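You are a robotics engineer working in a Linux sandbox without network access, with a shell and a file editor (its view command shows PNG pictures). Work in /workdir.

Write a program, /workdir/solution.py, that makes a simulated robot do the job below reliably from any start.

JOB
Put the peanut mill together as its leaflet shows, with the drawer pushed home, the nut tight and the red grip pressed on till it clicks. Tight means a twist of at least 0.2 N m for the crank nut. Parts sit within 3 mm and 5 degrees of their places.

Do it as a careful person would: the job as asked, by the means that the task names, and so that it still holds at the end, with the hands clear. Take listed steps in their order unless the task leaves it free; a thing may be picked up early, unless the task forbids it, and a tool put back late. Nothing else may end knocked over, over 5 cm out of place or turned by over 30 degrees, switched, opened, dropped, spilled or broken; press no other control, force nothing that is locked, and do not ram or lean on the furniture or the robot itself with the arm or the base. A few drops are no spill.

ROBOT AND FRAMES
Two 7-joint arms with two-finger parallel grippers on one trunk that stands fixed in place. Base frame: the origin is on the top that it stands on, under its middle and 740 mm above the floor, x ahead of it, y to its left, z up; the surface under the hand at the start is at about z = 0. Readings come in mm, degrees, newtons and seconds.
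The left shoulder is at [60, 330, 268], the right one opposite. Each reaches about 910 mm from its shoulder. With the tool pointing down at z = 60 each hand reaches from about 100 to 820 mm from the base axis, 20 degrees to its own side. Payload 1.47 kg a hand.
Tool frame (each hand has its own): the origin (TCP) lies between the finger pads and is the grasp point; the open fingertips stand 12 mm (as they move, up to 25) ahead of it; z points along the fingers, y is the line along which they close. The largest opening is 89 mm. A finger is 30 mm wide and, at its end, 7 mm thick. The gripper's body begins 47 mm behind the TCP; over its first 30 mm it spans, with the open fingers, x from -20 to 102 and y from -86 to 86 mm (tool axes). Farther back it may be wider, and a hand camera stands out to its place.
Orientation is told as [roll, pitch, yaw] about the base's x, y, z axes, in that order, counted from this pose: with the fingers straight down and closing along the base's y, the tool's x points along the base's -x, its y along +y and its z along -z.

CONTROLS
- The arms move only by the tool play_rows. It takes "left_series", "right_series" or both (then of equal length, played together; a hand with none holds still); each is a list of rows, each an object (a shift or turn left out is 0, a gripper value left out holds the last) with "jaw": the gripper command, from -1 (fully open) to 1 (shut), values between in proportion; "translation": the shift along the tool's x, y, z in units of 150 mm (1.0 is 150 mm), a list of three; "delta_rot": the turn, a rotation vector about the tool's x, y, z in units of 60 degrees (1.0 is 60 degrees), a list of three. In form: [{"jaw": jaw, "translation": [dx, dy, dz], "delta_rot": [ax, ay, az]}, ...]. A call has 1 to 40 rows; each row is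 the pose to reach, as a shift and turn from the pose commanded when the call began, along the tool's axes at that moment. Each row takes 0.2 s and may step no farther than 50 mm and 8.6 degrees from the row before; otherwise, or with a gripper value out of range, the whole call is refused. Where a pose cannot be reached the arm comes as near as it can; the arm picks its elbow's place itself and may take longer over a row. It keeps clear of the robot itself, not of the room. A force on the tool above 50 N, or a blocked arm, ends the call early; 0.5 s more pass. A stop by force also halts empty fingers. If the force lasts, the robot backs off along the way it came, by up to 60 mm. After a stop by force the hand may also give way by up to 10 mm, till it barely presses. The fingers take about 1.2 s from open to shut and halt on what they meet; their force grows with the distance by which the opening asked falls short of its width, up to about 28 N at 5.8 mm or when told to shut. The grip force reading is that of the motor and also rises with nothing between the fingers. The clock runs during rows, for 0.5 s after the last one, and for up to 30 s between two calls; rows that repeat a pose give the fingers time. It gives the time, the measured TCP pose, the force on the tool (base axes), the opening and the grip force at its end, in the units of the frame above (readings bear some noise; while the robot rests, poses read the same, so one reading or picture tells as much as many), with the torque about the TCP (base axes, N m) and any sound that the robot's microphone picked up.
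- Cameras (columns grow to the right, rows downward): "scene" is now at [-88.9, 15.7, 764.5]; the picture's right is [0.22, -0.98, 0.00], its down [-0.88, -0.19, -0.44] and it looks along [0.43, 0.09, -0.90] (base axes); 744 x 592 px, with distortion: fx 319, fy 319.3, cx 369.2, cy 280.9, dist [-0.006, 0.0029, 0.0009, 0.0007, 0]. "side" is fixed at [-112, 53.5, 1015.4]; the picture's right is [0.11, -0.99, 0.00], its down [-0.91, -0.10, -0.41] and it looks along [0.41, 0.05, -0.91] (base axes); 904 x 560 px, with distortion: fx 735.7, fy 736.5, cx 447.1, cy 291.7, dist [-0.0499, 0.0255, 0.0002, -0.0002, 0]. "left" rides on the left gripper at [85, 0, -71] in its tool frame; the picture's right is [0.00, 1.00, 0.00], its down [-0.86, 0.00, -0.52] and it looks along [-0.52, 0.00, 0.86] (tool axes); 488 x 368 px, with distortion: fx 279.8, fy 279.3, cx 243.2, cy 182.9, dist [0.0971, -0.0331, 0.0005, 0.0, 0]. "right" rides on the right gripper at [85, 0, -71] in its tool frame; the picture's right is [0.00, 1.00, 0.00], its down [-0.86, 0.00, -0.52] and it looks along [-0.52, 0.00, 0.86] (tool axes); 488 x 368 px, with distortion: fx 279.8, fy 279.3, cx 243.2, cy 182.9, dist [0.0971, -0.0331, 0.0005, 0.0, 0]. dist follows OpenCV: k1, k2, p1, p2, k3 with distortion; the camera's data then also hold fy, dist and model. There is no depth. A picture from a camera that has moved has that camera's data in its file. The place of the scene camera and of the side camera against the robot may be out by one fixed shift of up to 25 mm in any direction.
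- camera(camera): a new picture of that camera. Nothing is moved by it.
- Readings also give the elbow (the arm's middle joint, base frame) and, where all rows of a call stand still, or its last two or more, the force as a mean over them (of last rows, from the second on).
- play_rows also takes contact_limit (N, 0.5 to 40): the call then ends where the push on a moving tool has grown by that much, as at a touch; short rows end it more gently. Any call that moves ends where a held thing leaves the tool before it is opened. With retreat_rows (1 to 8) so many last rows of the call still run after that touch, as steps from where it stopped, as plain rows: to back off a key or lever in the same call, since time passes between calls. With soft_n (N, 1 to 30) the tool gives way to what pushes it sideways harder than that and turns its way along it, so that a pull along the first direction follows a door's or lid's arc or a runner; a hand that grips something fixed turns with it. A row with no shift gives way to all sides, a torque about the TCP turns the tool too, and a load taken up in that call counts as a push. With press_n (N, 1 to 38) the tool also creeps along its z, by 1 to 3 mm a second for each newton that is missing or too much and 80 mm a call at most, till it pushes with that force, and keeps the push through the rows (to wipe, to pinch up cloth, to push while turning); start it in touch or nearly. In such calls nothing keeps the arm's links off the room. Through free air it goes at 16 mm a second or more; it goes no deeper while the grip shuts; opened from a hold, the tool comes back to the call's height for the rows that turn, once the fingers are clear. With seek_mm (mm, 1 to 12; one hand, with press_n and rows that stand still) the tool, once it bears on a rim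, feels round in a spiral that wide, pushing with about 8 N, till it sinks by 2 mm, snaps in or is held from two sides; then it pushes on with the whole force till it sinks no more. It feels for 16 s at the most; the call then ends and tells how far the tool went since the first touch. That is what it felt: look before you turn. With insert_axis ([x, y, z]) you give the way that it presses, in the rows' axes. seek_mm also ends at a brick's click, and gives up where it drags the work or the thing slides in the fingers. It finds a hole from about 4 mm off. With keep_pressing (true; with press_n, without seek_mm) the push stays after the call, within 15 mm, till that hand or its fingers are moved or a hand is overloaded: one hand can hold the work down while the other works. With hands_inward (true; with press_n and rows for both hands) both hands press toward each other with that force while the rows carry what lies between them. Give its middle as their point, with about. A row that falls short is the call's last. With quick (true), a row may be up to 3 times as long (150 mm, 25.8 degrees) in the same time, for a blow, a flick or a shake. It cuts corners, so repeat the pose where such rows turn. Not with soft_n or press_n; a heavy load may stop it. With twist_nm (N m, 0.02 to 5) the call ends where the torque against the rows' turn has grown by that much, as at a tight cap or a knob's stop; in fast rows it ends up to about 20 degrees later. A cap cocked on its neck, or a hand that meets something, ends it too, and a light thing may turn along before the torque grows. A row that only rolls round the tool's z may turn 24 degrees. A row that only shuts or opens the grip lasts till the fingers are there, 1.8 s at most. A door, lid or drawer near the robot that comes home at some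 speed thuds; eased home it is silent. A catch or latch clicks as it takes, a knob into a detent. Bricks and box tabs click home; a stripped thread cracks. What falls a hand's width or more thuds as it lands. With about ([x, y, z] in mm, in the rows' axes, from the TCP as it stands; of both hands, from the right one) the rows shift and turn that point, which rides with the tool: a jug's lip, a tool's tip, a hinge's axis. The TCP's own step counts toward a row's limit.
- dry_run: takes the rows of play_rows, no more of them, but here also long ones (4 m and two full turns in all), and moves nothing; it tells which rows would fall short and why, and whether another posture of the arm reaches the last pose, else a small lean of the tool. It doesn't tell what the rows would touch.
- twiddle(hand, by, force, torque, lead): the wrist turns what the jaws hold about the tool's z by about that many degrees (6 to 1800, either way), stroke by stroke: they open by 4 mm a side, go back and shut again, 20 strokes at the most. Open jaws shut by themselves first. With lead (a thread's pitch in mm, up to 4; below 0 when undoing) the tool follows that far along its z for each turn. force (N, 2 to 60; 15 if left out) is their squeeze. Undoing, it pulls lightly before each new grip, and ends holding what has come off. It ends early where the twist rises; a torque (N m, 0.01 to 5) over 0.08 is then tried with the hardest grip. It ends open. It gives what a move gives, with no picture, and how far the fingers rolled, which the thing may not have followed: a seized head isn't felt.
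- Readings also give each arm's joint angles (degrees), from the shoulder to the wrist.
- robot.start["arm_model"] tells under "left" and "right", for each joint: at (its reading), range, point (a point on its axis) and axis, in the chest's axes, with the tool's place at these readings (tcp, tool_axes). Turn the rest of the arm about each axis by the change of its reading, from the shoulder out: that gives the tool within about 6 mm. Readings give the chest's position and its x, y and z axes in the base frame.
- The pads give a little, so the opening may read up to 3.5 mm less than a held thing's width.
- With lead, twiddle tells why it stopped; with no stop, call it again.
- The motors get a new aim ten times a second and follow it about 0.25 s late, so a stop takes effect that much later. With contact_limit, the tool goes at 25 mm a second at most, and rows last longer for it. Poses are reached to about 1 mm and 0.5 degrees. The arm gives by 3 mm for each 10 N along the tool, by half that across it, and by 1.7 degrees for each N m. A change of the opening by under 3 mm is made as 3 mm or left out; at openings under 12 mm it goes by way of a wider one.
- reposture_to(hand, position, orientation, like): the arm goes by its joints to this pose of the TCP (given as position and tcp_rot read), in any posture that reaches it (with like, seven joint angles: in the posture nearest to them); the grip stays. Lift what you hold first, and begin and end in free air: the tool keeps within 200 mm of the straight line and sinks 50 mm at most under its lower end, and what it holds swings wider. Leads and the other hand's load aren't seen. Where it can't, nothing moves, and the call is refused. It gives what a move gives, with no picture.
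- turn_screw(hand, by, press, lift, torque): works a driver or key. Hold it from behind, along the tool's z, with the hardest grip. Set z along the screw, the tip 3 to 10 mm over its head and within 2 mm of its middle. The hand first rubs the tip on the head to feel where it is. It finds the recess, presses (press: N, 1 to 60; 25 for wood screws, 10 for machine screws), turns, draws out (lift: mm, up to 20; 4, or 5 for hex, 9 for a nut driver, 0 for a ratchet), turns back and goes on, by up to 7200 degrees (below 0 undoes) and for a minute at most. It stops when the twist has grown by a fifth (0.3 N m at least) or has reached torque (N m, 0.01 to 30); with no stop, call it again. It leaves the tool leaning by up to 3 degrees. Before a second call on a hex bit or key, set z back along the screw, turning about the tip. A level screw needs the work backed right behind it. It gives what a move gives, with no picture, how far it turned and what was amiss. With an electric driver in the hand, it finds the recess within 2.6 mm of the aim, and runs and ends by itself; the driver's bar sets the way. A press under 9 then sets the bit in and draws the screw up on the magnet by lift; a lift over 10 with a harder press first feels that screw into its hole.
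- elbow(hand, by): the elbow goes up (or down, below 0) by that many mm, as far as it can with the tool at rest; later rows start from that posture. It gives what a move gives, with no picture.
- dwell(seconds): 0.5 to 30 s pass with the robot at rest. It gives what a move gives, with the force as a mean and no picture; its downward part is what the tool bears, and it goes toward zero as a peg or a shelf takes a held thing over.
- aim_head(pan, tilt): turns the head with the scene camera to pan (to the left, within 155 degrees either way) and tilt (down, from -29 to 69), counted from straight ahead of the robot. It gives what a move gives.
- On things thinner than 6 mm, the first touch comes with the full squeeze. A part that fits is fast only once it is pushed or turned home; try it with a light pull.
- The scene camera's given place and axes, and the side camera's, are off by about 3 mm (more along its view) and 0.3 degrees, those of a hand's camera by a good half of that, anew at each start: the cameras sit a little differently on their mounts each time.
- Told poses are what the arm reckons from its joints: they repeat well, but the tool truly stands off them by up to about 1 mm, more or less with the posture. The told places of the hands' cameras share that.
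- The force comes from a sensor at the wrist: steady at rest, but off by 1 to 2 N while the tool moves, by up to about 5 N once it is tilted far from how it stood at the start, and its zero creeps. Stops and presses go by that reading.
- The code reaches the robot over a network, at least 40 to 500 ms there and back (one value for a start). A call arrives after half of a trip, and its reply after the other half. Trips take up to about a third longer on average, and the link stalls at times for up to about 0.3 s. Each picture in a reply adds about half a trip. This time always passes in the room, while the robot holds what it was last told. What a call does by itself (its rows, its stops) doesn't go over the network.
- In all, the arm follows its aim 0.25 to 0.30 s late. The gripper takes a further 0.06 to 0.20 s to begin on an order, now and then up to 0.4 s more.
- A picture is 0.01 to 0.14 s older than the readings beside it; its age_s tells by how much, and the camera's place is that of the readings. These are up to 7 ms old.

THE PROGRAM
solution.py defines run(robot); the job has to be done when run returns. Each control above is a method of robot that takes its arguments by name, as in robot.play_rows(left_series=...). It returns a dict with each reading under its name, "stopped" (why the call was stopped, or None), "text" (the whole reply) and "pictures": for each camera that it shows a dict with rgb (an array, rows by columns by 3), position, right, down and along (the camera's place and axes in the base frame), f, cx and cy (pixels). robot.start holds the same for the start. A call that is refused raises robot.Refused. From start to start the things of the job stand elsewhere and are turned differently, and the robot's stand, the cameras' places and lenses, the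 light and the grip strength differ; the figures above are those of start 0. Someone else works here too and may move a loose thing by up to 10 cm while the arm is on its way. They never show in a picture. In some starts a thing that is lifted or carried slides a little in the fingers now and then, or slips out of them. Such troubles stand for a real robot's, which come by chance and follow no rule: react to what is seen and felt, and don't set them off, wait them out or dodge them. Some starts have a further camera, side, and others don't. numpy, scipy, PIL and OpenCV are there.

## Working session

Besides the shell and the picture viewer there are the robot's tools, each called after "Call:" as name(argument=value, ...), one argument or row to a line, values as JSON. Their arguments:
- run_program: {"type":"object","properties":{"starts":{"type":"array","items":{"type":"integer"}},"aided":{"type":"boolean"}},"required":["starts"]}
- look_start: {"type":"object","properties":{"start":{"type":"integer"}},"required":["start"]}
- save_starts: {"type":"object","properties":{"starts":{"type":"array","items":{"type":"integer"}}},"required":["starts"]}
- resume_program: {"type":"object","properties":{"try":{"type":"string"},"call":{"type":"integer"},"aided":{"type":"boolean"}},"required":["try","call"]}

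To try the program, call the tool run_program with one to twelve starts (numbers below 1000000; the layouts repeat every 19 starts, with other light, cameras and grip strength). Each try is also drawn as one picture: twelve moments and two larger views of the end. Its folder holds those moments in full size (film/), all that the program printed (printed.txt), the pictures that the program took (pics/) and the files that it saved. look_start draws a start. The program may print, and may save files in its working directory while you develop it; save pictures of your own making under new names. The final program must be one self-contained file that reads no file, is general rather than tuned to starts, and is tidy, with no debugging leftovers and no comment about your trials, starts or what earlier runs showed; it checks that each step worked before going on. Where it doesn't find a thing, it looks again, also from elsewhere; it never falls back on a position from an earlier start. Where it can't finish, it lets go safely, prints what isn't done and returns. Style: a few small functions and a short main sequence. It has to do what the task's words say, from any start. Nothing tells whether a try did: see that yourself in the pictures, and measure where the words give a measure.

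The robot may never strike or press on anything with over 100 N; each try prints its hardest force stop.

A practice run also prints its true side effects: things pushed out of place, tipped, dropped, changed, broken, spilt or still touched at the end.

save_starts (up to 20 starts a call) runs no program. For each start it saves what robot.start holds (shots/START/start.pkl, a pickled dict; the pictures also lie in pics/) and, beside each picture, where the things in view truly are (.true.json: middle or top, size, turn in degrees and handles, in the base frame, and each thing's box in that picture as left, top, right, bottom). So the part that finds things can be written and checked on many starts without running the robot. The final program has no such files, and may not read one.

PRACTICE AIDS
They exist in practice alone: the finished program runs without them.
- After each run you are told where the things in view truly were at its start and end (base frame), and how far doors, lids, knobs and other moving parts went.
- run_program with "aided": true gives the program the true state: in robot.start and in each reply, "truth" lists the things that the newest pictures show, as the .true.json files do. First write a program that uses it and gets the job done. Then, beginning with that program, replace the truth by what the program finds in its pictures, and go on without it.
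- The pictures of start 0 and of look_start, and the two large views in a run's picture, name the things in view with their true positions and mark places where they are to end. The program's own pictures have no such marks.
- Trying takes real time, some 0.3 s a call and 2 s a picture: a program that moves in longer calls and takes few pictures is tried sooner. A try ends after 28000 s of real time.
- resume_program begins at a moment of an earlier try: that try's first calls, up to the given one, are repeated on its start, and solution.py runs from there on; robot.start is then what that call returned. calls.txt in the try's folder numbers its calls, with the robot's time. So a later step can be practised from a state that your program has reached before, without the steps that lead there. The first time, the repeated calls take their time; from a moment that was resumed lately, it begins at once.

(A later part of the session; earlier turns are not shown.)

```bash
cd /workdir; cat src/f_find.py src/g_plan.py
```

```text
# ---------------------------------------------------------------- finding things

TILE = 42
GRID = np.array(list(itertools.product(np.arange(-19.5, 20, 3), repeat=2)), np.float32)
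SURVEY = ((290, 100, 0), (290, 330, 20), (420, 330, 170), (420, 100, 180), (170, 60, 150), (170, 260, None))
OUTSKIRTS = ((600, 380), (600, -380), (370, 600), (370, -520), (20, 130), (20, -130), (610, 620), (130, 620))
BY_SIZE = ("body", "hopper", "guide", "drawer", "ring", "crank", "spindle", "stand", "grip", "nut")
# How well a thing has to match: clearly, to be found at first sight, and where it is expected.
CLEAR, FOUND, LIKELY = 0.33, 0.26, 0.2
STANDING = (3, 3, 0.01, 0.01, 0.01, 2)
NUDGES = [flat(x, y, 0, yaw) for x, y, yaw in ((4, 0, 0), (-4, 0, 0), (0, 4, 0), (0, -4, 0), (0, 0, 6), (0, 0, -6))]
LEANS = [turn(x, y) for x, y in ((0, 0), (20, 0), (-20, 0), (0, 20), (0, -20))]


def guesses(shape, rest, yaws, places, views, maps):
    """The best few poses of a thing that rests in the given way near one of the places."""
    scores = sweep(shape, rest, yaws, places, GRID, views, maps)
    found = []
    for k in np.argsort(-scores, None)[:600]:
        tile, yaw, cell = np.unravel_index(k, scores.shape)
        T = flat(*places[tile] + (*GRID[cell], 0), yaws[yaw]) @ rest
        if all(np.abs(apply(T, shape.hull) - apply(other, shape.hull)).max() > 12 for other in found):
            found.append(T)
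        if len(found) == 5:
            break
    return found


def colour(points, views):
    """The shares of red, green and blue at the points; None if no view shows them."""
    seen = [v.rgb[tuple(v.project(p).astype(int)[::-1])] + 4.0 for v in views for p in points if v.shows(p)]
    return np.median([rgb / rgb.sum() for rgb in seen], 0) if seen else None


def match(cell, name, T, views, doubt, blur=3):
    """Fits a part; gives its pose and how well it matches."""
    shape = SHAPES[name]
    T, share, count = fit(shape, T, views, doubt, blur, others=cell.others(name, T))
    tint = colour(apply(T, shape.middle) + 5 * np.vstack([EYE[:2, :3], -EYE[:2, :3]]), views)
    if name in ("grip", "nut") and tint is not None and (tint[0] - tint[1] > 0.22) != (name == "grip"):
        share /= 2
    if cell.depth_in(name, T, (name, *cell.mill[1:])) > 4:
        share /= 2
    return T, share * count / (count + 15)


def best_of(matches):
    return max(matches, key=lambda found: found[1])


def settle(cell, name, T):
    """Takes out the small errors in height and tilt of a thing that lies on the board or the table."""
    shape = SHAPES[name]
    level = flat(*apply(T, shape.middle), heading(T[:, 0])) @ shift(*-shape.middle) if tilt_of(T) < 2.5 else T
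    points = apply(level, shape.points)
    sunk = (BOARD_TOP * (cell.off_board(points) < 0) - points[:, 2]).max()
    rests = min(abs(tilt_of(T) - tilt_of(stance)) for stance in STANCES[name]) < 2.5
    return shift(z=sunk) @ level if rests and abs(sunk) < 3.5 else T


def leaning(cell, name, T, views):
    """Matches of a part that leans from the pose; they count less where there is no edge to lean on."""
    middle = apply(T, SHAPES[name].middle)
    odds = 0.9 if abs(cell.off_board(middle)) < SHAPES[name].radius + 5 else 0.7
    found = [match(cell, name, about(middle, lean) @ T, views, (5, 5, 5, 8, 8, 5), 4) for lean in LEANS]
    return [(T, odds * share) for T, share in found]


def search(cell, name, views, near=None):
    """The pose, resting or leaning, in which a thing best matches the views, and how well."""
    shape = SHAPES[name]
    maps = [view.edge_maps(2, cell.others(name, shift(z=1e4))) for view in views]
    places = np.array(list(itertools.product(range(-98, 760, TILE), range(-596, 820, TILE), (0, BOARD_TOP))), float)
    off = cell.off_board(places)
    wanted = off < 120 if near is None else norm(places[:, :2] - near[:2]) < 160
    places = places[wanted & np.where(places[:, 2] > 0, off < 25, off > -20)]
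    found = []
    for stance in STANCES[name] + [turn(y=22)]:
        period = SYMMETRY.get(name, 360) if abs(stance[2, 2]) > 0.99 else 360
        yaws = np.arange(0, period, 450 / max(20, shape.radius))
        starts = guesses(shape, resting(name, stance), yaws, places, views, maps)
        level = sorted((match(cell, name, T, views, (4, 4, 0.7, 0.3, 0.3, 5)) for T in starts), key=lambda f: -f[1])
        odds = 1 if stance is STANCES[name][0] or name in ("grip", "spindle") else 0.85
        found += [(T, odds * share) for T, share in level + [f for T, _ in level[:2] for f in leaning(cell, name, T, views)]]
        if best_of(found)[1] > CLEAR:
            break
    return best_of(found)


def find_board(cell, views):
    places = np.array(list(itertools.product(range(290, 400, TILE), range(-80, 150, TILE), [0])))
    starts = guesses(SHAPES["board"], EYE, np.linspace(-4, 4, 9), places, views, [v.edge_maps(3, []) for v in views])
    cell.board = best_of(fit(SHAPES["board"], T, views, (8, 8, 0.01, 0.01, 0.01, 1), 4) for T in starts)[0]


def glances(cell, looks):
    """The views (point, yaw, pitch, distance) that a hand can get."""
    views = []
    for look in looks:
        with contextlib.suppress(Trouble):
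            views.append(cell.look_at(*look))
    return views


def face_opening(cell, views=()):
    """Turns the body's pose so that its -y side is the one that is not brown wood."""
    T = cell.poses["body"]
    sides = [T @ turn(z=yaw) for yaw in (0, 90, 180, 270)]
    views = [*views, *glances(cell, [(apply(side, (0, -30, 40)), heading(side[:, 1]), 0, 280) for side in sides])]
    patch = [(x, -50, z) for x in (-12, 0, 12) for z in (18, 26)]
    tints = [colour(apply(side, patch), [v for v in views if unit(apply(inv(side), v.T[:3, 3]) - patch[0])[1] < -0.25])
             for side in sides]
    brown = np.array([np.nan if tint is None else tint[0] - tint[2] for tint in tints])
    side = sides[np.nan_to_num(brown, nan=0.55 * np.nanmax(brown)).argmin()]
    cell.poses["body"] = match(cell, "body", flat(*side[:2, 3], BOARD_TOP, heading(side[:, 0])), views, STANDING)[0]


def survey(cell):
    """Looks over the whole workplace and finds all things that are not yet on the mill."""
    views = glances(cell, [((x, side * y, BOARD_TOP), yaw and side * yaw, 18, 320) for side in (1, -1) for x, y, yaw in SURVEY])
    find_board(cell, views)
    loose = [name for name in BY_SIZE if name not in cell.mill]
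    for name in loose:
        cell.poses.pop(name, None)
    for name in loose:
        T, share = search(cell, name, views)
        cell.poses[name] = settle(cell, name, T)
        if share < FOUND and not look_round(cell, name):
            del cell.poses[name]
        elif name == "body":
            face_opening(cell, views)


def confirm(cell, name, views, doubt=(4, 4, 0.7, 0.5, 0.5, 4), least=LIKELY):
    """Refines the pose of a thing; False if the views don't show it there."""
    last = cell.poses[name]
    T, share = match(cell, name, last, views, doubt)
    if share < CLEAR and doubt[0] > 2:
        middle = apply(last, SHAPES[name].middle)
        nudged = best_of(match(cell, name, about(middle, nudge) @ last, views, doubt) for nudge in NUDGES)
        if nudged[1] > max(FOUND, share + 0.07):
            T, share = nudged
    if share > max(least, LIKELY):
        cell.note(name, settle(cell, name, T))
    return share > least


def look_round(cell, name, middle=None):
    """Searches for a thing round a place, or round the one where it was last seen; False if it isn't there."""
    starts, least = [], FOUND
    if middle is None:
        last, least = cell.poses[name], LIKELY
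        starts, middle = [last, shift(z=8) @ last], apply(last, SHAPES[name].middle)
    views = glances(cell, [(middle, yaw, 15, 300) for yaw in (0, 120, 240)])
    T, share = best_of([(EYE, 0)] + [found for start in starts for found in leaning(cell, name, start, views)])
    if share < CLEAR:
        T, share = best_of([(T, share), search(cell, name, views, middle)])
    if share > least:
        cell.note(name, settle(cell, name, T))
    return share > least


def locate(cell, name):
    """Makes sure where a loose thing is now: looks at its place, round it, all over the board, and beyond that."""
    if name in cell.poses:
        views = glances(cell, [(apply(cell.poses[name], SHAPES[name].middle), None, 18, 260)])
        if not confirm(cell, name, views, least=FOUND) and not look_round(cell, name):
            del cell.poses[name]
    if name not in cell.poses:
        survey(cell)
    if name not in cell.poses and not any(look_round(cell, name, np.array([x, y, 0])) for x, y in OUTSKIRTS):
        raise Trouble("the %s is nowhere to be seen" % name)


def check_mill(cell):
    """Looks whether the mill still stands where it did, and follows it if not."""
    if confirm(cell, "body", glances(cell, [(apply(cell.poses["body"], (0, 0, 50)), None, 18, 300)]), STANDING, FOUND):
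        return
    yaw = heading(cell.poses["body"][:, 0])
    if not look_round(cell, "body"):
        raise Trouble("the body is not where it was")
    T = cell.poses["body"]
    cell.note("body", flat(*T[:2, 3], BOARD_TOP, yaw + wrap(heading(T[:, 0]) - yaw, 90)))
    if "drawer" not in cell.mill:
        face_opening(cell)


# ---------------------------------------------------------------- taking and setting down

ALL_ROUND = range(0, 360, 30)
# Where each part can be held: the place between the pads (which close along its y), the width there,
# and how far the fingertips reach past that place.
HOLDS = {
    "body": [(shift(z=71.5), 72, 4)],
    "drawer": [(flat(0, -12.5, 25, 90), 55, 12), (shift(0, 56.5, 32), 3, 6)],
    "ring": [(shift(z=17), 52, 4.5)],
    "spindle": [(shift(z=82), 12, 12), (shift(z=60), 12, 4.5)],
    "hopper": [(shift(0, 48.6, 52), 3, 4), (shift(z=6.4), 61.6, 3)],
    "guide": [(shift(z=17), 23, 4.5), (shift(0, 52.7, 1), 3.8, 3)],
    "crank": [(shift(z=7), 22, 4.5), (shift(32, 0, 4.2), 14.2, 3), (shift(32, 0, 4.2) @ turn(90), 8.4, 4)],
    "nut": [(shift(z=9), 27.4, 4.5), (shift(z=5.5), 27.4, 4.5)],
    "grip": [(shift(z=26.7), 27.8, 6), (shift(z=18) @ turn(90), 36, 4),
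             *[(shift(z=18) @ turn(slant), width, 4) for slant, width in ((65, 40), (115, 40), (35, 37), (145, 37))],
             (shift(z=7), 21.2, 4)],
}
# Tilts from which a part falls upright when it is let go.
TIPPED = {"guide": [turn(y=55), turn(y=72)], "crank": [turn(y=60), turn(y=-60), turn(x=45), turn(x=-45)]}
LIFT = (shift(z=13), 0), (shift(z=22), 15)


def pinch(width, depth, pitch=0, aside=0):
    """The tool pose that holds the origin from above."""
    return turn(y=pitch) @ DOWN @ shift(aside, 0, depth - fingertip(width))


def opening(width):
    return min(width + 26, WIDEST)


@functools.cache
def grasps_of(name):
    """For each hold: its width, the tool poses (in the part's frame) that keep clear of the part, and their drawbacks."""
    result = []
    for rank, (place, width, depth) in enumerate(HOLDS[name]):
        options = np.array(list(itertools.product(ALL_ROUND if name in SYMMETRY else [0], (0, 180), range(-165, 181, 15), (0, -8, 8))))
        tools = np.array([turn(z=spin) @ place @ turn(z=flip) @ pinch(width, depth, pitch, aside)
                          for spin, flip, pitch, aside in options])
        tools, distinct = np.unique(tools.round(9) + 0.0, axis=0, return_index=True)
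        options = options[distinct]
        clear = np.ones(len(tools), bool)
        for jaws, back, margin in (width, 0, -3), (width + 9, 0, 2), (opening(width), 0, 1.5), (opening(width), 25, 1.5):
            balls = hand_balls(tools @ shift(z=-back), jaws)
            clear &= (SHAPES[name].gap(balls[..., :3]) - balls[..., 3]).min(1) > margin
        result.append((width, tools[clear], (min(rank ** 3, 8) + np.abs(options[:, 3]) / 8)[clear]))
    return result


def slant_cost(tools):
    """The drawback of a tool that does not point down, above all with its camera underneath."""
    return 4 * np.abs(1 + tools[..., 2, 2]) ** 0.75 + 2 * np.maximum(0, -tools[..., 2, 0]) + 50 * np.maximum(0, tools[..., 2, 2] - 0.2)


def plan_move(cell, name, goals, ways, arms=None, mate_q=None, axial=False):
    """How best to take a part so that it can be brought to one of the goals: (arm, grasp, width, posture) or None.

    With axial, the tool's axis has to be the part's.
    """
    best, plan = 60, None
    for (width, grasps, drawback), arm in itertools.product(grasps_of(name), arms or cell.arms):
        tools = cell.poses[name] @ grasps
        drawback = drawback + slant_cost(tools) + slant_cost(goals[0] @ grasps) + 99 * axial * norm(grasps[:, :2, 3])
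        level = (np.abs(tools[:, 2, 1]) < 0.5) & (np.abs((goals[0] @ grasps)[:, 2, 1]) < 0.3 + abs(goals[0][2, 1]))
        usable = np.flatnonzero((drawback < 20) & (tools[:, 2, 2] < -0.3) & level)
        usable = usable[cell.gap(hand_balls(tools[usable], width), (name,)) > 1.5]
        postures, cost = arm.reach(tools[usable], opening(width), (name,), (*LIFT, (EYE, 60)))
        cost += drawback[usable]
        for k in np.argsort(cost)[:40]:
            if cost[k] + 1.5 >= best:
                break
            there = place_costs(cell, arm, name, goals @ grasps[usable[k]], width, ways, mate_q)[1].min()
            if cost[k] + there < best and arm.may_reach(tools[usable[k]]):
                best, plan = cost[k] + there, (arm, grasps[usable[k]], width, postures[k])
    return plan


def place_costs(cell, arm, name, tools, width, ways, mate_q=None):
    postures, cost = arm.reach(tools, width + 14, (name,), ((EYE, 50), *ways), mate_q)
    return postures, np.where(cell.gap(hand_balls(tools, width), (name,)) > 0.5, cost, np.inf)


def clasp(cell, name, arm, grasp, width, posture):
    arm.go(posture)
    arm.spread()
    if not confirm(cell, name, [cell.look(arm)]):
        raise Trouble("the %s is not where it was" % name)
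    goal = cell.poses[name] @ grasp
    arm.jaws(opening(width))
    if "short" in arm.dry_run(goal, 10):
        arm.shunned.append(posture)
        raise Trouble("the %s lies too near to the robot" % name)
    for back, step in (35, 10), (12, 5), (0, 2):
        arm.line(goal @ shift(z=-back), step, contact_limit=5)
        if norm((goal @ shift(z=-back) - arm.T)[:3, 3]) > 3.5:
            raise Trouble("the fingers met something beside the %s" % name)
    in_hand = inv(arm.T) @ cell.poses[name]
    arm.jaws(0)
    if arm.width < width / 2:
        raise Trouble("the fingers missed the %s" % name)
    arm.held, arm.grip = (name, shift(y=(inv(grasp) - in_hand)[1, 3]) @ in_hand), arm.width
    del cell.poses[name]


def take(cell, name, arm, *grasp):
    clasp(cell, name, arm, *grasp)
    start = arm.T
    for (rise, back), step in zip(LIFT, (4, 8)):
        arm.line(rise @ start @ shift(z=-back), step)
    arm.trail = []
    check_hold(cell, arm, cell.look(arm))


def check_hold(cell, arm, *views):
    """Finds how the part now sits in the fingers."""
    name, in_hand = arm.held
    if arm.lost():
        raise Slipped("the %s slipped out" % name)

    def refit(move, doubt):
        return fit(SHAPES[name], arm.T @ move @ in_hand, views, doubt, 2.5, arm.T)[:2]

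    T, share = refit(EYE, (1.5, 0.4, 1, 1.5, 3, 3))
    if share < 0.4:
        pad = (0, 0, fingertip(arm.width) - 5)
        slips = [about(pad, turn(0, pitch, spin)) @ shift(x, 0, z)
                 for x, z, pitch, spin in itertools.product((-3, 3), (0, 5), (0, -14, 14), (0, -18, 18))]
        slid_to, slid = best_of(refit(slip, (3, 1, 3, 5, 7, 7)) for slip in slips)
        if slid > share + 0.06:
            share, T = slid, slid_to
    if share < LIKELY:
        raise Trouble("the %s does not sit well in the fingers" % name)
    arm.held = name, inv(arm.T) @ T


def carry(cell, arm, goals, ways, mate_q=None):
    """Brings the held part to the end of the last way from the goal that suits best, and gives that goal."""
    name, in_hand = arm.held
    for rise in 0, 2.5:
        postures, cost = place_costs(cell, arm, name, shift(z=rise) @ goals @ inv(in_hand), arm.width, ways, mate_q)
        if cost.min() < np.inf:
            arm.go(postures[cost.argmin()])
            return goals[cost.argmin()]
    raise Trouble("the %s can't be brought to its place" % name)


def steer(arm, pose, step=10, **options):
    """Moves the held part to a pose."""
    return arm.line(pose @ inv(arm.held[1]), step, **options)


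def withdraw(arm):
    """Opens the fingers a little and draws the hand back along them."""
    arm.jaws(arm.width + 14)
    arm.line(arm.T @ shift(z=-50), 8)
    arm.spread()
    arm.helping, arm.trail = False, []


def let_go(cell, arm):
    name, in_hand = arm.held
    cell.poses[name], arm.held = arm.T @ in_hand, None
    withdraw(arm)


# The room that the drawer needs in front of the body.
RUNWAY = Box((-47, 47), (-176, -70), (12.5, 80))


def free_poses(cell, name, stance):
    """Poses on the board, clear of everything, where both arms reach well."""
    spots = apply(cell.board, list(itertools.product(range(-120, 121, 30), range(-330, 331, 30), [BOARD_TOP])))
    taken = [apply(T, SHAPES[n].hull) for n, T in cell.poses.items()]
    if "drawer" not in cell.mill:
        taken.append(apply(cell.poses["body"], RUNWAY.points[::4]))
    room = np.minimum(norm(spots[:, None, :2] - np.vstack(taken)[:, :2]).min(1), 15 - cell.off_board(spots))
    room -= norm(apply(resting(name, stance), SHAPES[name].hull)[:, :2]).max()
    score = norm(spots[:, :2] - (330, 0)) / 5 - np.minimum(room, 55) + 1000 * (room < 15)
    return np.array([flat(*spot, yaw) @ resting(name, stance) for spot in spots[np.argsort(score)[:6]] for yaw in ALL_ROUND])


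def set_down(cell, arm, goals):
    goal = carry(cell, arm, goals, ((shift(z=35), 0),))
    with contextlib.suppress(Trouble):
        check_hold(cell, arm, cell.look(arm))
    steer(arm, shift(z=12) @ goal, 5, contact_limit=5)
    steer(arm, shift(z=-8) @ goal, 1, contact_limit=4)
    let_go(cell, arm)


def stances_for(name):
    """The ways to set a part down, the most upright first; the spindle would topple."""
    return STANCES[name][1:] if name == "spindle" else sorted(STANCES[name] + TIPPED.get(name, []), key=tilt_of)


def restage(cell, name):
    """Sets a part down on a free spot, as nearly upright as it can be got in one go; False if no hand can take it."""
    for stance, spare in itertools.product(stances_for(name), (0, 9)):
        goals = shift(z=spare) @ free_poses(cell, name, stance)
        plan = plan_move(cell, name, goals, ((shift(z=35), 0),))
        if plan:
            take(cell, name, *plan)
            set_down(cell, plan[0], goals)
            return True
    return False


def clear_round(cell, name, pose):
    """Takes aside the nearest loose part that may keep the hand from the named one at that pose; False if there is none."""
    hull = apply(pose, SHAPES[name].hull)
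    gaps = {n: SHAPES[n].gap(apply(inv(T), hull)).min() for n, T in cell.poses.items() if n in SEATS and n not in (name, *cell.mill)}
    for other in sorted((n for n in gaps if gaps[n] < 80), key=gaps.get):
        locate(cell, other)
        if restage(cell, other):
            return True
    return False


def fetch(cell, name, goals, ways, **terms):
    """Takes a part so that it can be brought to one of the goals; first moves it, or what is in the way, if need be."""
    for attempt in range(8):
        locate(cell, name)
        plan = plan_move(cell, name, goals, ways, **terms)
        if plan:
            take(cell, name, *plan)
            return plan[0]
        if attempt % 2 and clear_round(cell, name, goals[0]):
            continue
        if not restage(cell, name) and not clear_round(cell, name, cell.poses[name]):
            break
    raise Trouble("no hand can take the %s in a way that suits its place" % name)
```

```bash
cd /workdir; cat src/h_steps.py src/j_main.py
```

```text
# ---------------------------------------------------------------- the steps

# For each part of the stack: the heights (above the body's foot) at which it first meets the mill
# and at which it sits, and the part on which it is centred.
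SEATS = {"ring": (76, 66, "body"), "spindle": (88, 57.5, "body"), "hopper": (171, 76, "ring"),
         "guide": (164, 124.8, "spindle"), "crank": (171, 147.4, "guide"), "nut": (171, 166, "crank"),
         "grip": (171.5, 157.5, "crank")}
PIN, NUT_HOME = 69.5, 160
PROBES = [(0, 0)] + [(r * np.cos(a), r * np.sin(a)) for r, n in ((1.1, 6), (2.2, 10)) for a in np.arange(n) * 2 * np.pi / n]


def seat(cell, name, yaw, height=None):
    """The pose of a part over the middle of the one that it goes on."""
    _, level, base = SEATS[name]
    x, y, _ = apply(cell.poses[base], (PIN * (name == "grip"), 0, {"body": 70, "spindle": 95}.get(base, 15)))
    return flat(x, y, BOARD_TOP + (height or level), yaw)


def seats(cell, name, yaws=ALL_ROUND):
    """The poses in which a part may sit, and the way down to them."""
    meet, level, _ = SEATS[name]
    return np.array([seat(cell, name, yaw) for yaw in yaws]), ((shift(z=meet - level + 25), 0),)


def height(arm):
    return (arm.T @ arm.held[1])[2, 3] - BOARD_TOP


def near_seat(cell, name, within):
    return name in cell.poses and norm((cell.poses[name] - seat(cell, name, 0))[:3, 3]) < within


def sits(cell, name):
    return near_seat(cell, name, 5) and tilt_of(cell.poses[name]) < 9


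def sits_already(cell, name):
    """Whether an earlier attempt has got the part into its place after all."""
    if near_seat(cell, name, 30):
        locate(cell, name)
    return sits(cell, name)


def aim(cell, arm):
    """Looks at the held part and at what it goes on."""
    views = [cell.look(a) for a in (arm, cell.mate(arm)) if a is arm or a.helping]
    check_hold(cell, arm, *views)
    marks = [SEATS[arm.held[0]][2]] + ["body"] * (not cell.mate(arm).helping)
    if not any(confirm(cell, mark, views, (1.5, 1.5, 0.5, 0.2, 0.2, 1), 0.13) for mark in marks) and arm.T[2, 2] < -0.7:
        raise Trouble("the mill is not where it was")


def sink(arm):
    """Goes down to a firm touch, again as long as the part sinks. The ring is left to centre itself on the way."""
    level, before = SEATS[arm.held[0]][1], np.inf
    while level - 1 < height(arm) < before - 1:
        before = height(arm)
        if arm.held[0] == "ring":
            arm.play([{}] * 15, press_n=4, soft_n=1, insert_axis=list(-arm.T[2, :3]))
        else:
            arm.line(shift(z=level - 6 - before) @ arm.T, 1.2, contact_limit=6)


def lower(cell, arm, yaw, low_enough):
    """Lowers the held part onto the mill by touch; where it lands too high, it tries again a little aside."""
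    name = arm.held[0]
    meet, level, _ = SEATS[name]
    aim(cell, arm)
    steer(arm, seat(cell, name, yaw, meet + 12), 5, contact_limit=4)
    start = meet + 4
    for probe in PROBES:
        steer(arm, shift(*probe) @ seat(cell, name, yaw, start + 3), 3)
        aim(cell, arm)
        for stop, step in (start, 2), (min(start, level + 16), 3), (level - 6, 1.2):
            if steer(arm, shift(*probe) @ seat(cell, name, yaw, stop), step, contact_limit=6 if name == "grip" else 3)["stopped"]:
                break
        sink(arm)
        if level - 5 < height(arm) < low_enough:
            return
        start = max(height(arm), level) + 3
        arm.line(shift(z=start + 3 - height(arm)) @ arm.T, 3)
    raise Trouble("the %s does not go into its place" % name)


def release(cell, arm):
    """Lets go of a part on the mill and looks whether it sits."""
    name = arm.held[0]
    let_go(cell, arm)
    if not (confirm(cell, name, [cell.look(arm)], (2, 2, 1.5, 2, 2, 4)) and sits(cell, name)):
        raise Trouble("the %s does not sit in its place" % name)


def stack(cell, name):
    if sits_already(cell, name):
        return
    yaws = heading(cell.poses["body"][:, 0]) + np.array((0, 120, 240) if name == "guide" else ALL_ROUND)
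    arm = fetch(cell, name, *seats(cell, name, yaws))
    goal = carry(cell, arm, *seats(cell, name, yaws))
    lower(cell, arm, heading(goal[:, 0]), SEATS[name][1] + (6 if name == "ring" else 3.5))
    release(cell, arm)


def in_runway(cell, body):
    return [name for name in SEATS if name in cell.poses
            and RUNWAY.gap(apply(inv(body) @ cell.poses[name], SHAPES[name].points)).min() < 0]


def runway(body):
    """The drawer's pose before the opening, and the ways into it and up."""
    start, end = body @ shift(0, -116, 13.5), body @ shift(0, -57, 13.5)
    return start[None], ((end @ inv(start), 0), (end @ inv(start), 50), (shift(z=50), 0))


def suits_drawer(cell, body, margin):
    """Whether the room, the arms and an upright spindle let the drawer into the body if that stood so."""
    if "spindle" in in_runway(cell, body) and tilt_of(cell.poses["spindle"]) < 20:
        return False
    start, ways = runway(body)
    width, grasps, _ = grasps_of("drawer")[0]
    poses, cell.poses = cell.poses, {"body": body}
    suits = (cell.depth_in("drawer", shift(z=20) @ start[0], ("body",)) < -margin
             and any(place_costs(cell, arm, "drawer", start @ grasps, width, ways)[1].min() < 7 for arm in cell.arms))
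    cell.poses = poses
    return suits


def roomy_pose(cell):
    """The nearest pose to which the body can slide, and where it suits the drawer."""
    body = cell.poses["body"]
    if suits_drawer(cell, body, 9):
        return body
    others = np.vstack([apply(T, SHAPES[name].hull) for name, T in cell.poses.items() if name != "body"])
    moves = sorted(itertools.product(range(-90, 91, 10), range(-90, 91, 10), range(-96, 97, 8)),
                   key=lambda m: (np.hypot(*m[:2]) / 42) ** 4 + (m[2] / 25) ** 4)
    for move in np.array(moves[1:], float):
        way = [shift(*share * move[:2]) @ body @ turn(z=share * move[2]) for share in (0.3, 0.65, 1)]
        if (cell.off_board(way[-1][:3, 3]) < max(-70, cell.off_board(body[:3, 3]) + 1)
                and all(SHAPES["body"].gap(apply(inv(T), others)).min() > 6 for T in way) and suits_drawer(cell, way[-1], 19)):
            return way[-1]
    return body


def make_room(cell):
    """Slides the body a little, and takes parts aside, if the drawer needs their room."""
    goal = roomy_pose(cell)
    if goal is not cell.poses["body"]:
        plan = plan_move(cell, "body", goal[None], ())
        if not plan:
            raise Trouble("no hand can take the body")
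        clasp(cell, "body", *plan)
        steer(plan[0], goal, 3, turning=2, contact_limit=25)
        let_go(cell, plan[0])
        check_mill(cell)
    for _ in range(10):
        for name in in_runway(cell, cell.poses["body"])[:1]:
            locate(cell, name)
            if not restage(cell, name) and not clear_round(cell, name, cell.poses[name]):
                raise Trouble("no hand can take the %s out of the drawer's way" % name)


def slide_drawer_in(cell):
    """Carries the drawer into the opening as far as the fingers let it go."""
    def at(y, z=13.5):
        return cell.poses["body"] @ shift(0, y, z)
    arm = fetch(cell, "drawer", *runway(cell.poses["body"]))
    carry(cell, arm, *runway(cell.poses["body"]))
    for y, z in (-116, 25), (-114, 13.5):
        view = cell.look(arm)
        check_hold(cell, arm, view)
        confirm(cell, "body", [view], np.array(STANDING) / 3, CLEAR)
        steer(arm, at(y, z), 5, contact_limit=5)
    for x, z in (0, 0), (0, 1.2), (1.5, 0.6), (-1.5, 0.6), (0, -1):
        steer(arm, at(-112, 13.5 + z) @ shift(x), 3)
        steer(arm, at(-57, 13.5 + z) @ shift(x), 2, contact_limit=5)
        if (inv(at(0)) @ arm.T @ arm.held[1])[1, 3] > -66:
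            return let_go(cell, arm)
        steer(arm, at(-118, 14), 5)
        check_hold(cell, arm, cell.look(arm))
    raise Trouble("the drawer does not go into the opening")


def push(cell, tools, start, end, force):
    """Pushes with the shut fingers from the poses' start to their end; gives how far short of it they stopped."""
    ways = (end @ inv(start), 0), (shift(z=50), 0)
    plans = [(arm, *arm.reach(start @ tools, 0, (), ways[1:])) for arm in cell.arms if not arm.helping]
    arm, postures, cost = min(plans, key=lambda plan: (plan[2] + slant_cost(start @ tools)).min())
    k = (cost + slant_cost(start @ tools)).argmin()
    if cost[k] == np.inf:
        raise Trouble("no hand reaches the drawer's knob")
    arm.jaws(0)
    arm.go(postures[k])
    arm.line(start @ tools[k], 5, contact_limit=5)
    arm.line(end @ tools[k], 1.5, contact_limit=force)
    short = norm((end @ tools[k] - arm.T)[:3, 3])
    arm.line(start @ tools[k], 10)
    arm.line(shift(z=60) @ arm.T, 15)
    arm.spread()
    return short


def fit_drawer(cell, name):
    if name not in cell.poses or norm((inv(cell.poses["body"]) @ cell.poses[name])[:2, 3]) > 80:
        make_room(cell)
        slide_drawer_in(cell)
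    tools = np.array([shift(0, -71.5, 22) @ turn(z=yaw) @ pinch(0, 7) for yaw in (90, 270)])
    for force in 8, 16, 30:
        body = cell.poses["body"]
        out = (inv(body) @ cell.poses[name])[1, 3]
        short = push(cell, tools, body @ shift(0, out - 10, 12.3), body @ shift(0, -15, 12.3), force)
        cell.poses[name] = body @ shift(0, -15 - short, 12.3)
        views = glances(cell, [(apply(body, (0, -50, 40)), heading(body[:, 1]) + aside, 10, 220) for aside in (-50, 50)])
        confirm(cell, "body", views, STANDING)
        met = confirm(cell, name, views) or short > 2
        if met and (inv(cell.poses["body"]) @ cell.poses[name])[1, 3] > -21.5:
            return
    raise Trouble("the drawer does not go home")


def press_between(cell, worker, helper):
    """Presses harder step by step, the lower hand keeping its height, till it snaps; then eases off."""
    level, zero = helper.T, worker.force[2]

    def move(*series):
        worker.call("play_rows", **{worker.side + "_series": [{"translation": [0, 0, down / 150]} for down, _ in series],
                                    helper.side + "_series": [{"translation": [up / 150, 0, 0]} for _, up in series]})

    for _ in range(45):
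        if snapped(cell) or worker.force[2] - zero > 40:
            break
        step = 1.5, np.clip(level[2, 3] - helper.T[2, 3] + 0.3, 0, 1.5)
        move(step, step)
    move(*np.outer(np.linspace(0.1, 1, 10), (-5 - 0.35 * worker.force[2], -1.5 + 0.15 * helper.force[2])))


def snapped(cell):
    return "snap" in cell.heard or "click" in cell.heard


def fit_grip(cell, name):
    """Sets the grip on its pin and presses it home with the shut fingers, the other hand's fingers under the crank."""
    cell.heard = ""
    worker, helper = prepare_top(cell, name)
    top = seat(cell, name, 0) @ shift(z=36)
    worker.jaws(0)
    tool = go_above(worker, np.array([top @ turn(z=yaw) @ pinch(0, 0) for yaw in ALL_ROUND]), 0)
    worker.line(shift(z=5) @ tool, 4, contact_limit=4)
    worker.line(shift(z=-4) @ tool, 1, contact_limit=3)
    helper.line(shift(z=2) @ helper.T, 0.7, contact_limit=3)
    press_between(cell, worker, helper)
    withdraw(worker)
    helper.line(shift(z=-3) @ helper.T)
    withdraw(helper)
    if not snapped(cell):
        raise Trouble("the grip has not clicked")


def point_crank(cell, _):
    """Leaves the crank pointing as in the leaflet, and the spindle in the middle of its play."""
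    turn_crank(cell, heading(cell.poses["body"][:, 0]))
    for sides in (0, 180), (90, 270):
        twirl(cell, 0, sides)


# ---------------------------------------------------------------- the job

def find_parts(cell, _):
    survey(cell)
    if "body" not in cell.poses:
        raise Trouble("the body is nowhere to be seen")


STEPS = {"body": find_parts, "drawer": fit_drawer, "ring": stack, "spindle": stack, "hopper": stack, "guide": stack,
         "crank": fit_crank, "nut": fit_nut, "grip": fit_grip}


def landing(cell, name, T):
    """Where a part comes to lie if it falls straight down from that pose."""
    if name in SEATS and SEATS[name][2] in cell.mill and norm((T - seat(cell, name, 0))[:2, 3]) < 8:
        return seat(cell, name, heading(T[:, 0]))
    while cell.depth_in(name, T, (name,)) < 0:
        T = shift(z=-1) @ T
    return T


def back_out(cell, arm):
    """Takes a hand out of whatever it was doing."""
    if arm.lost():
        cell.poses[arm.held[0]], arm.held = landing(cell, arm.held[0], arm.T @ arm.held[1]), None
    if not arm.held:
        arm.jaws(arm.width + 14)
    arm.retrace()
    arm.helping = False


def put_away(cell, arm):
    """Sets a held part down on a free spot, or else right where it is."""
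    name, in_hand = arm.held
    for stance in *stances_for(name), DOWN @ in_hand:
        with contextlib.suppress(Trouble):
            return set_down(cell, arm, free_poses(cell, name, stance))
        if arm.lost():
            return back_out(cell, arm)
    arm.line(shift(z=-arm.T[2, 3]) @ arm.T, 6, contact_limit=4)
    let_go(cell, arm)


def recover(cell):
    """Frees both hands."""
    for arm in sorted(cell.arms, key=lambda a: a.helping):
        back_out(cell, arm)
    for arm in cell.arms:
        if arm.held:
            put_away(cell, arm)
        arm.spread()


def persist(cell, step, name, patience=8):
    """Does a step, starting it over when something goes wrong; tells whether it got done."""
    for attempt in itertools.count():
        try:
            if attempt:
                recover(cell)
            if cell.mill:
                check_mill(cell)
            step(cell, name)
            return True
        except (Trouble, cell.robot.Refused) as trouble:
            print("%s, attempt %d: %s" % (name, attempt + 1, trouble))
            patience -= 0.3 if isinstance(trouble, Slipped) else 1
            if patience <= 0:
                return False


def run(robot):
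    cell = Cell(robot)
    for arm in cell.arms:
        arm.calibrate(robot.start["pictures"][arm.side])
        arm.line(shift(-20, 0, 235 - arm.T[2, 3]) @ arm.T)
        arm.trail = []
    for name, step in STEPS.items():
        if not persist(cell, step, name):
            break
        cell.mill.append(name)
    else:
        persist(cell, point_crank, "crank", 3)
    for finish in functools.partial(recover, cell), *[arm.park for arm in cell.arms]:
        with contextlib.suppress(Trouble, robot.Refused):
            finish()
    missing = [name for name in STEPS if name not in cell.mill]
    print("Not done: " + ", ".join(missing) if missing else "The mill is put together.")
```

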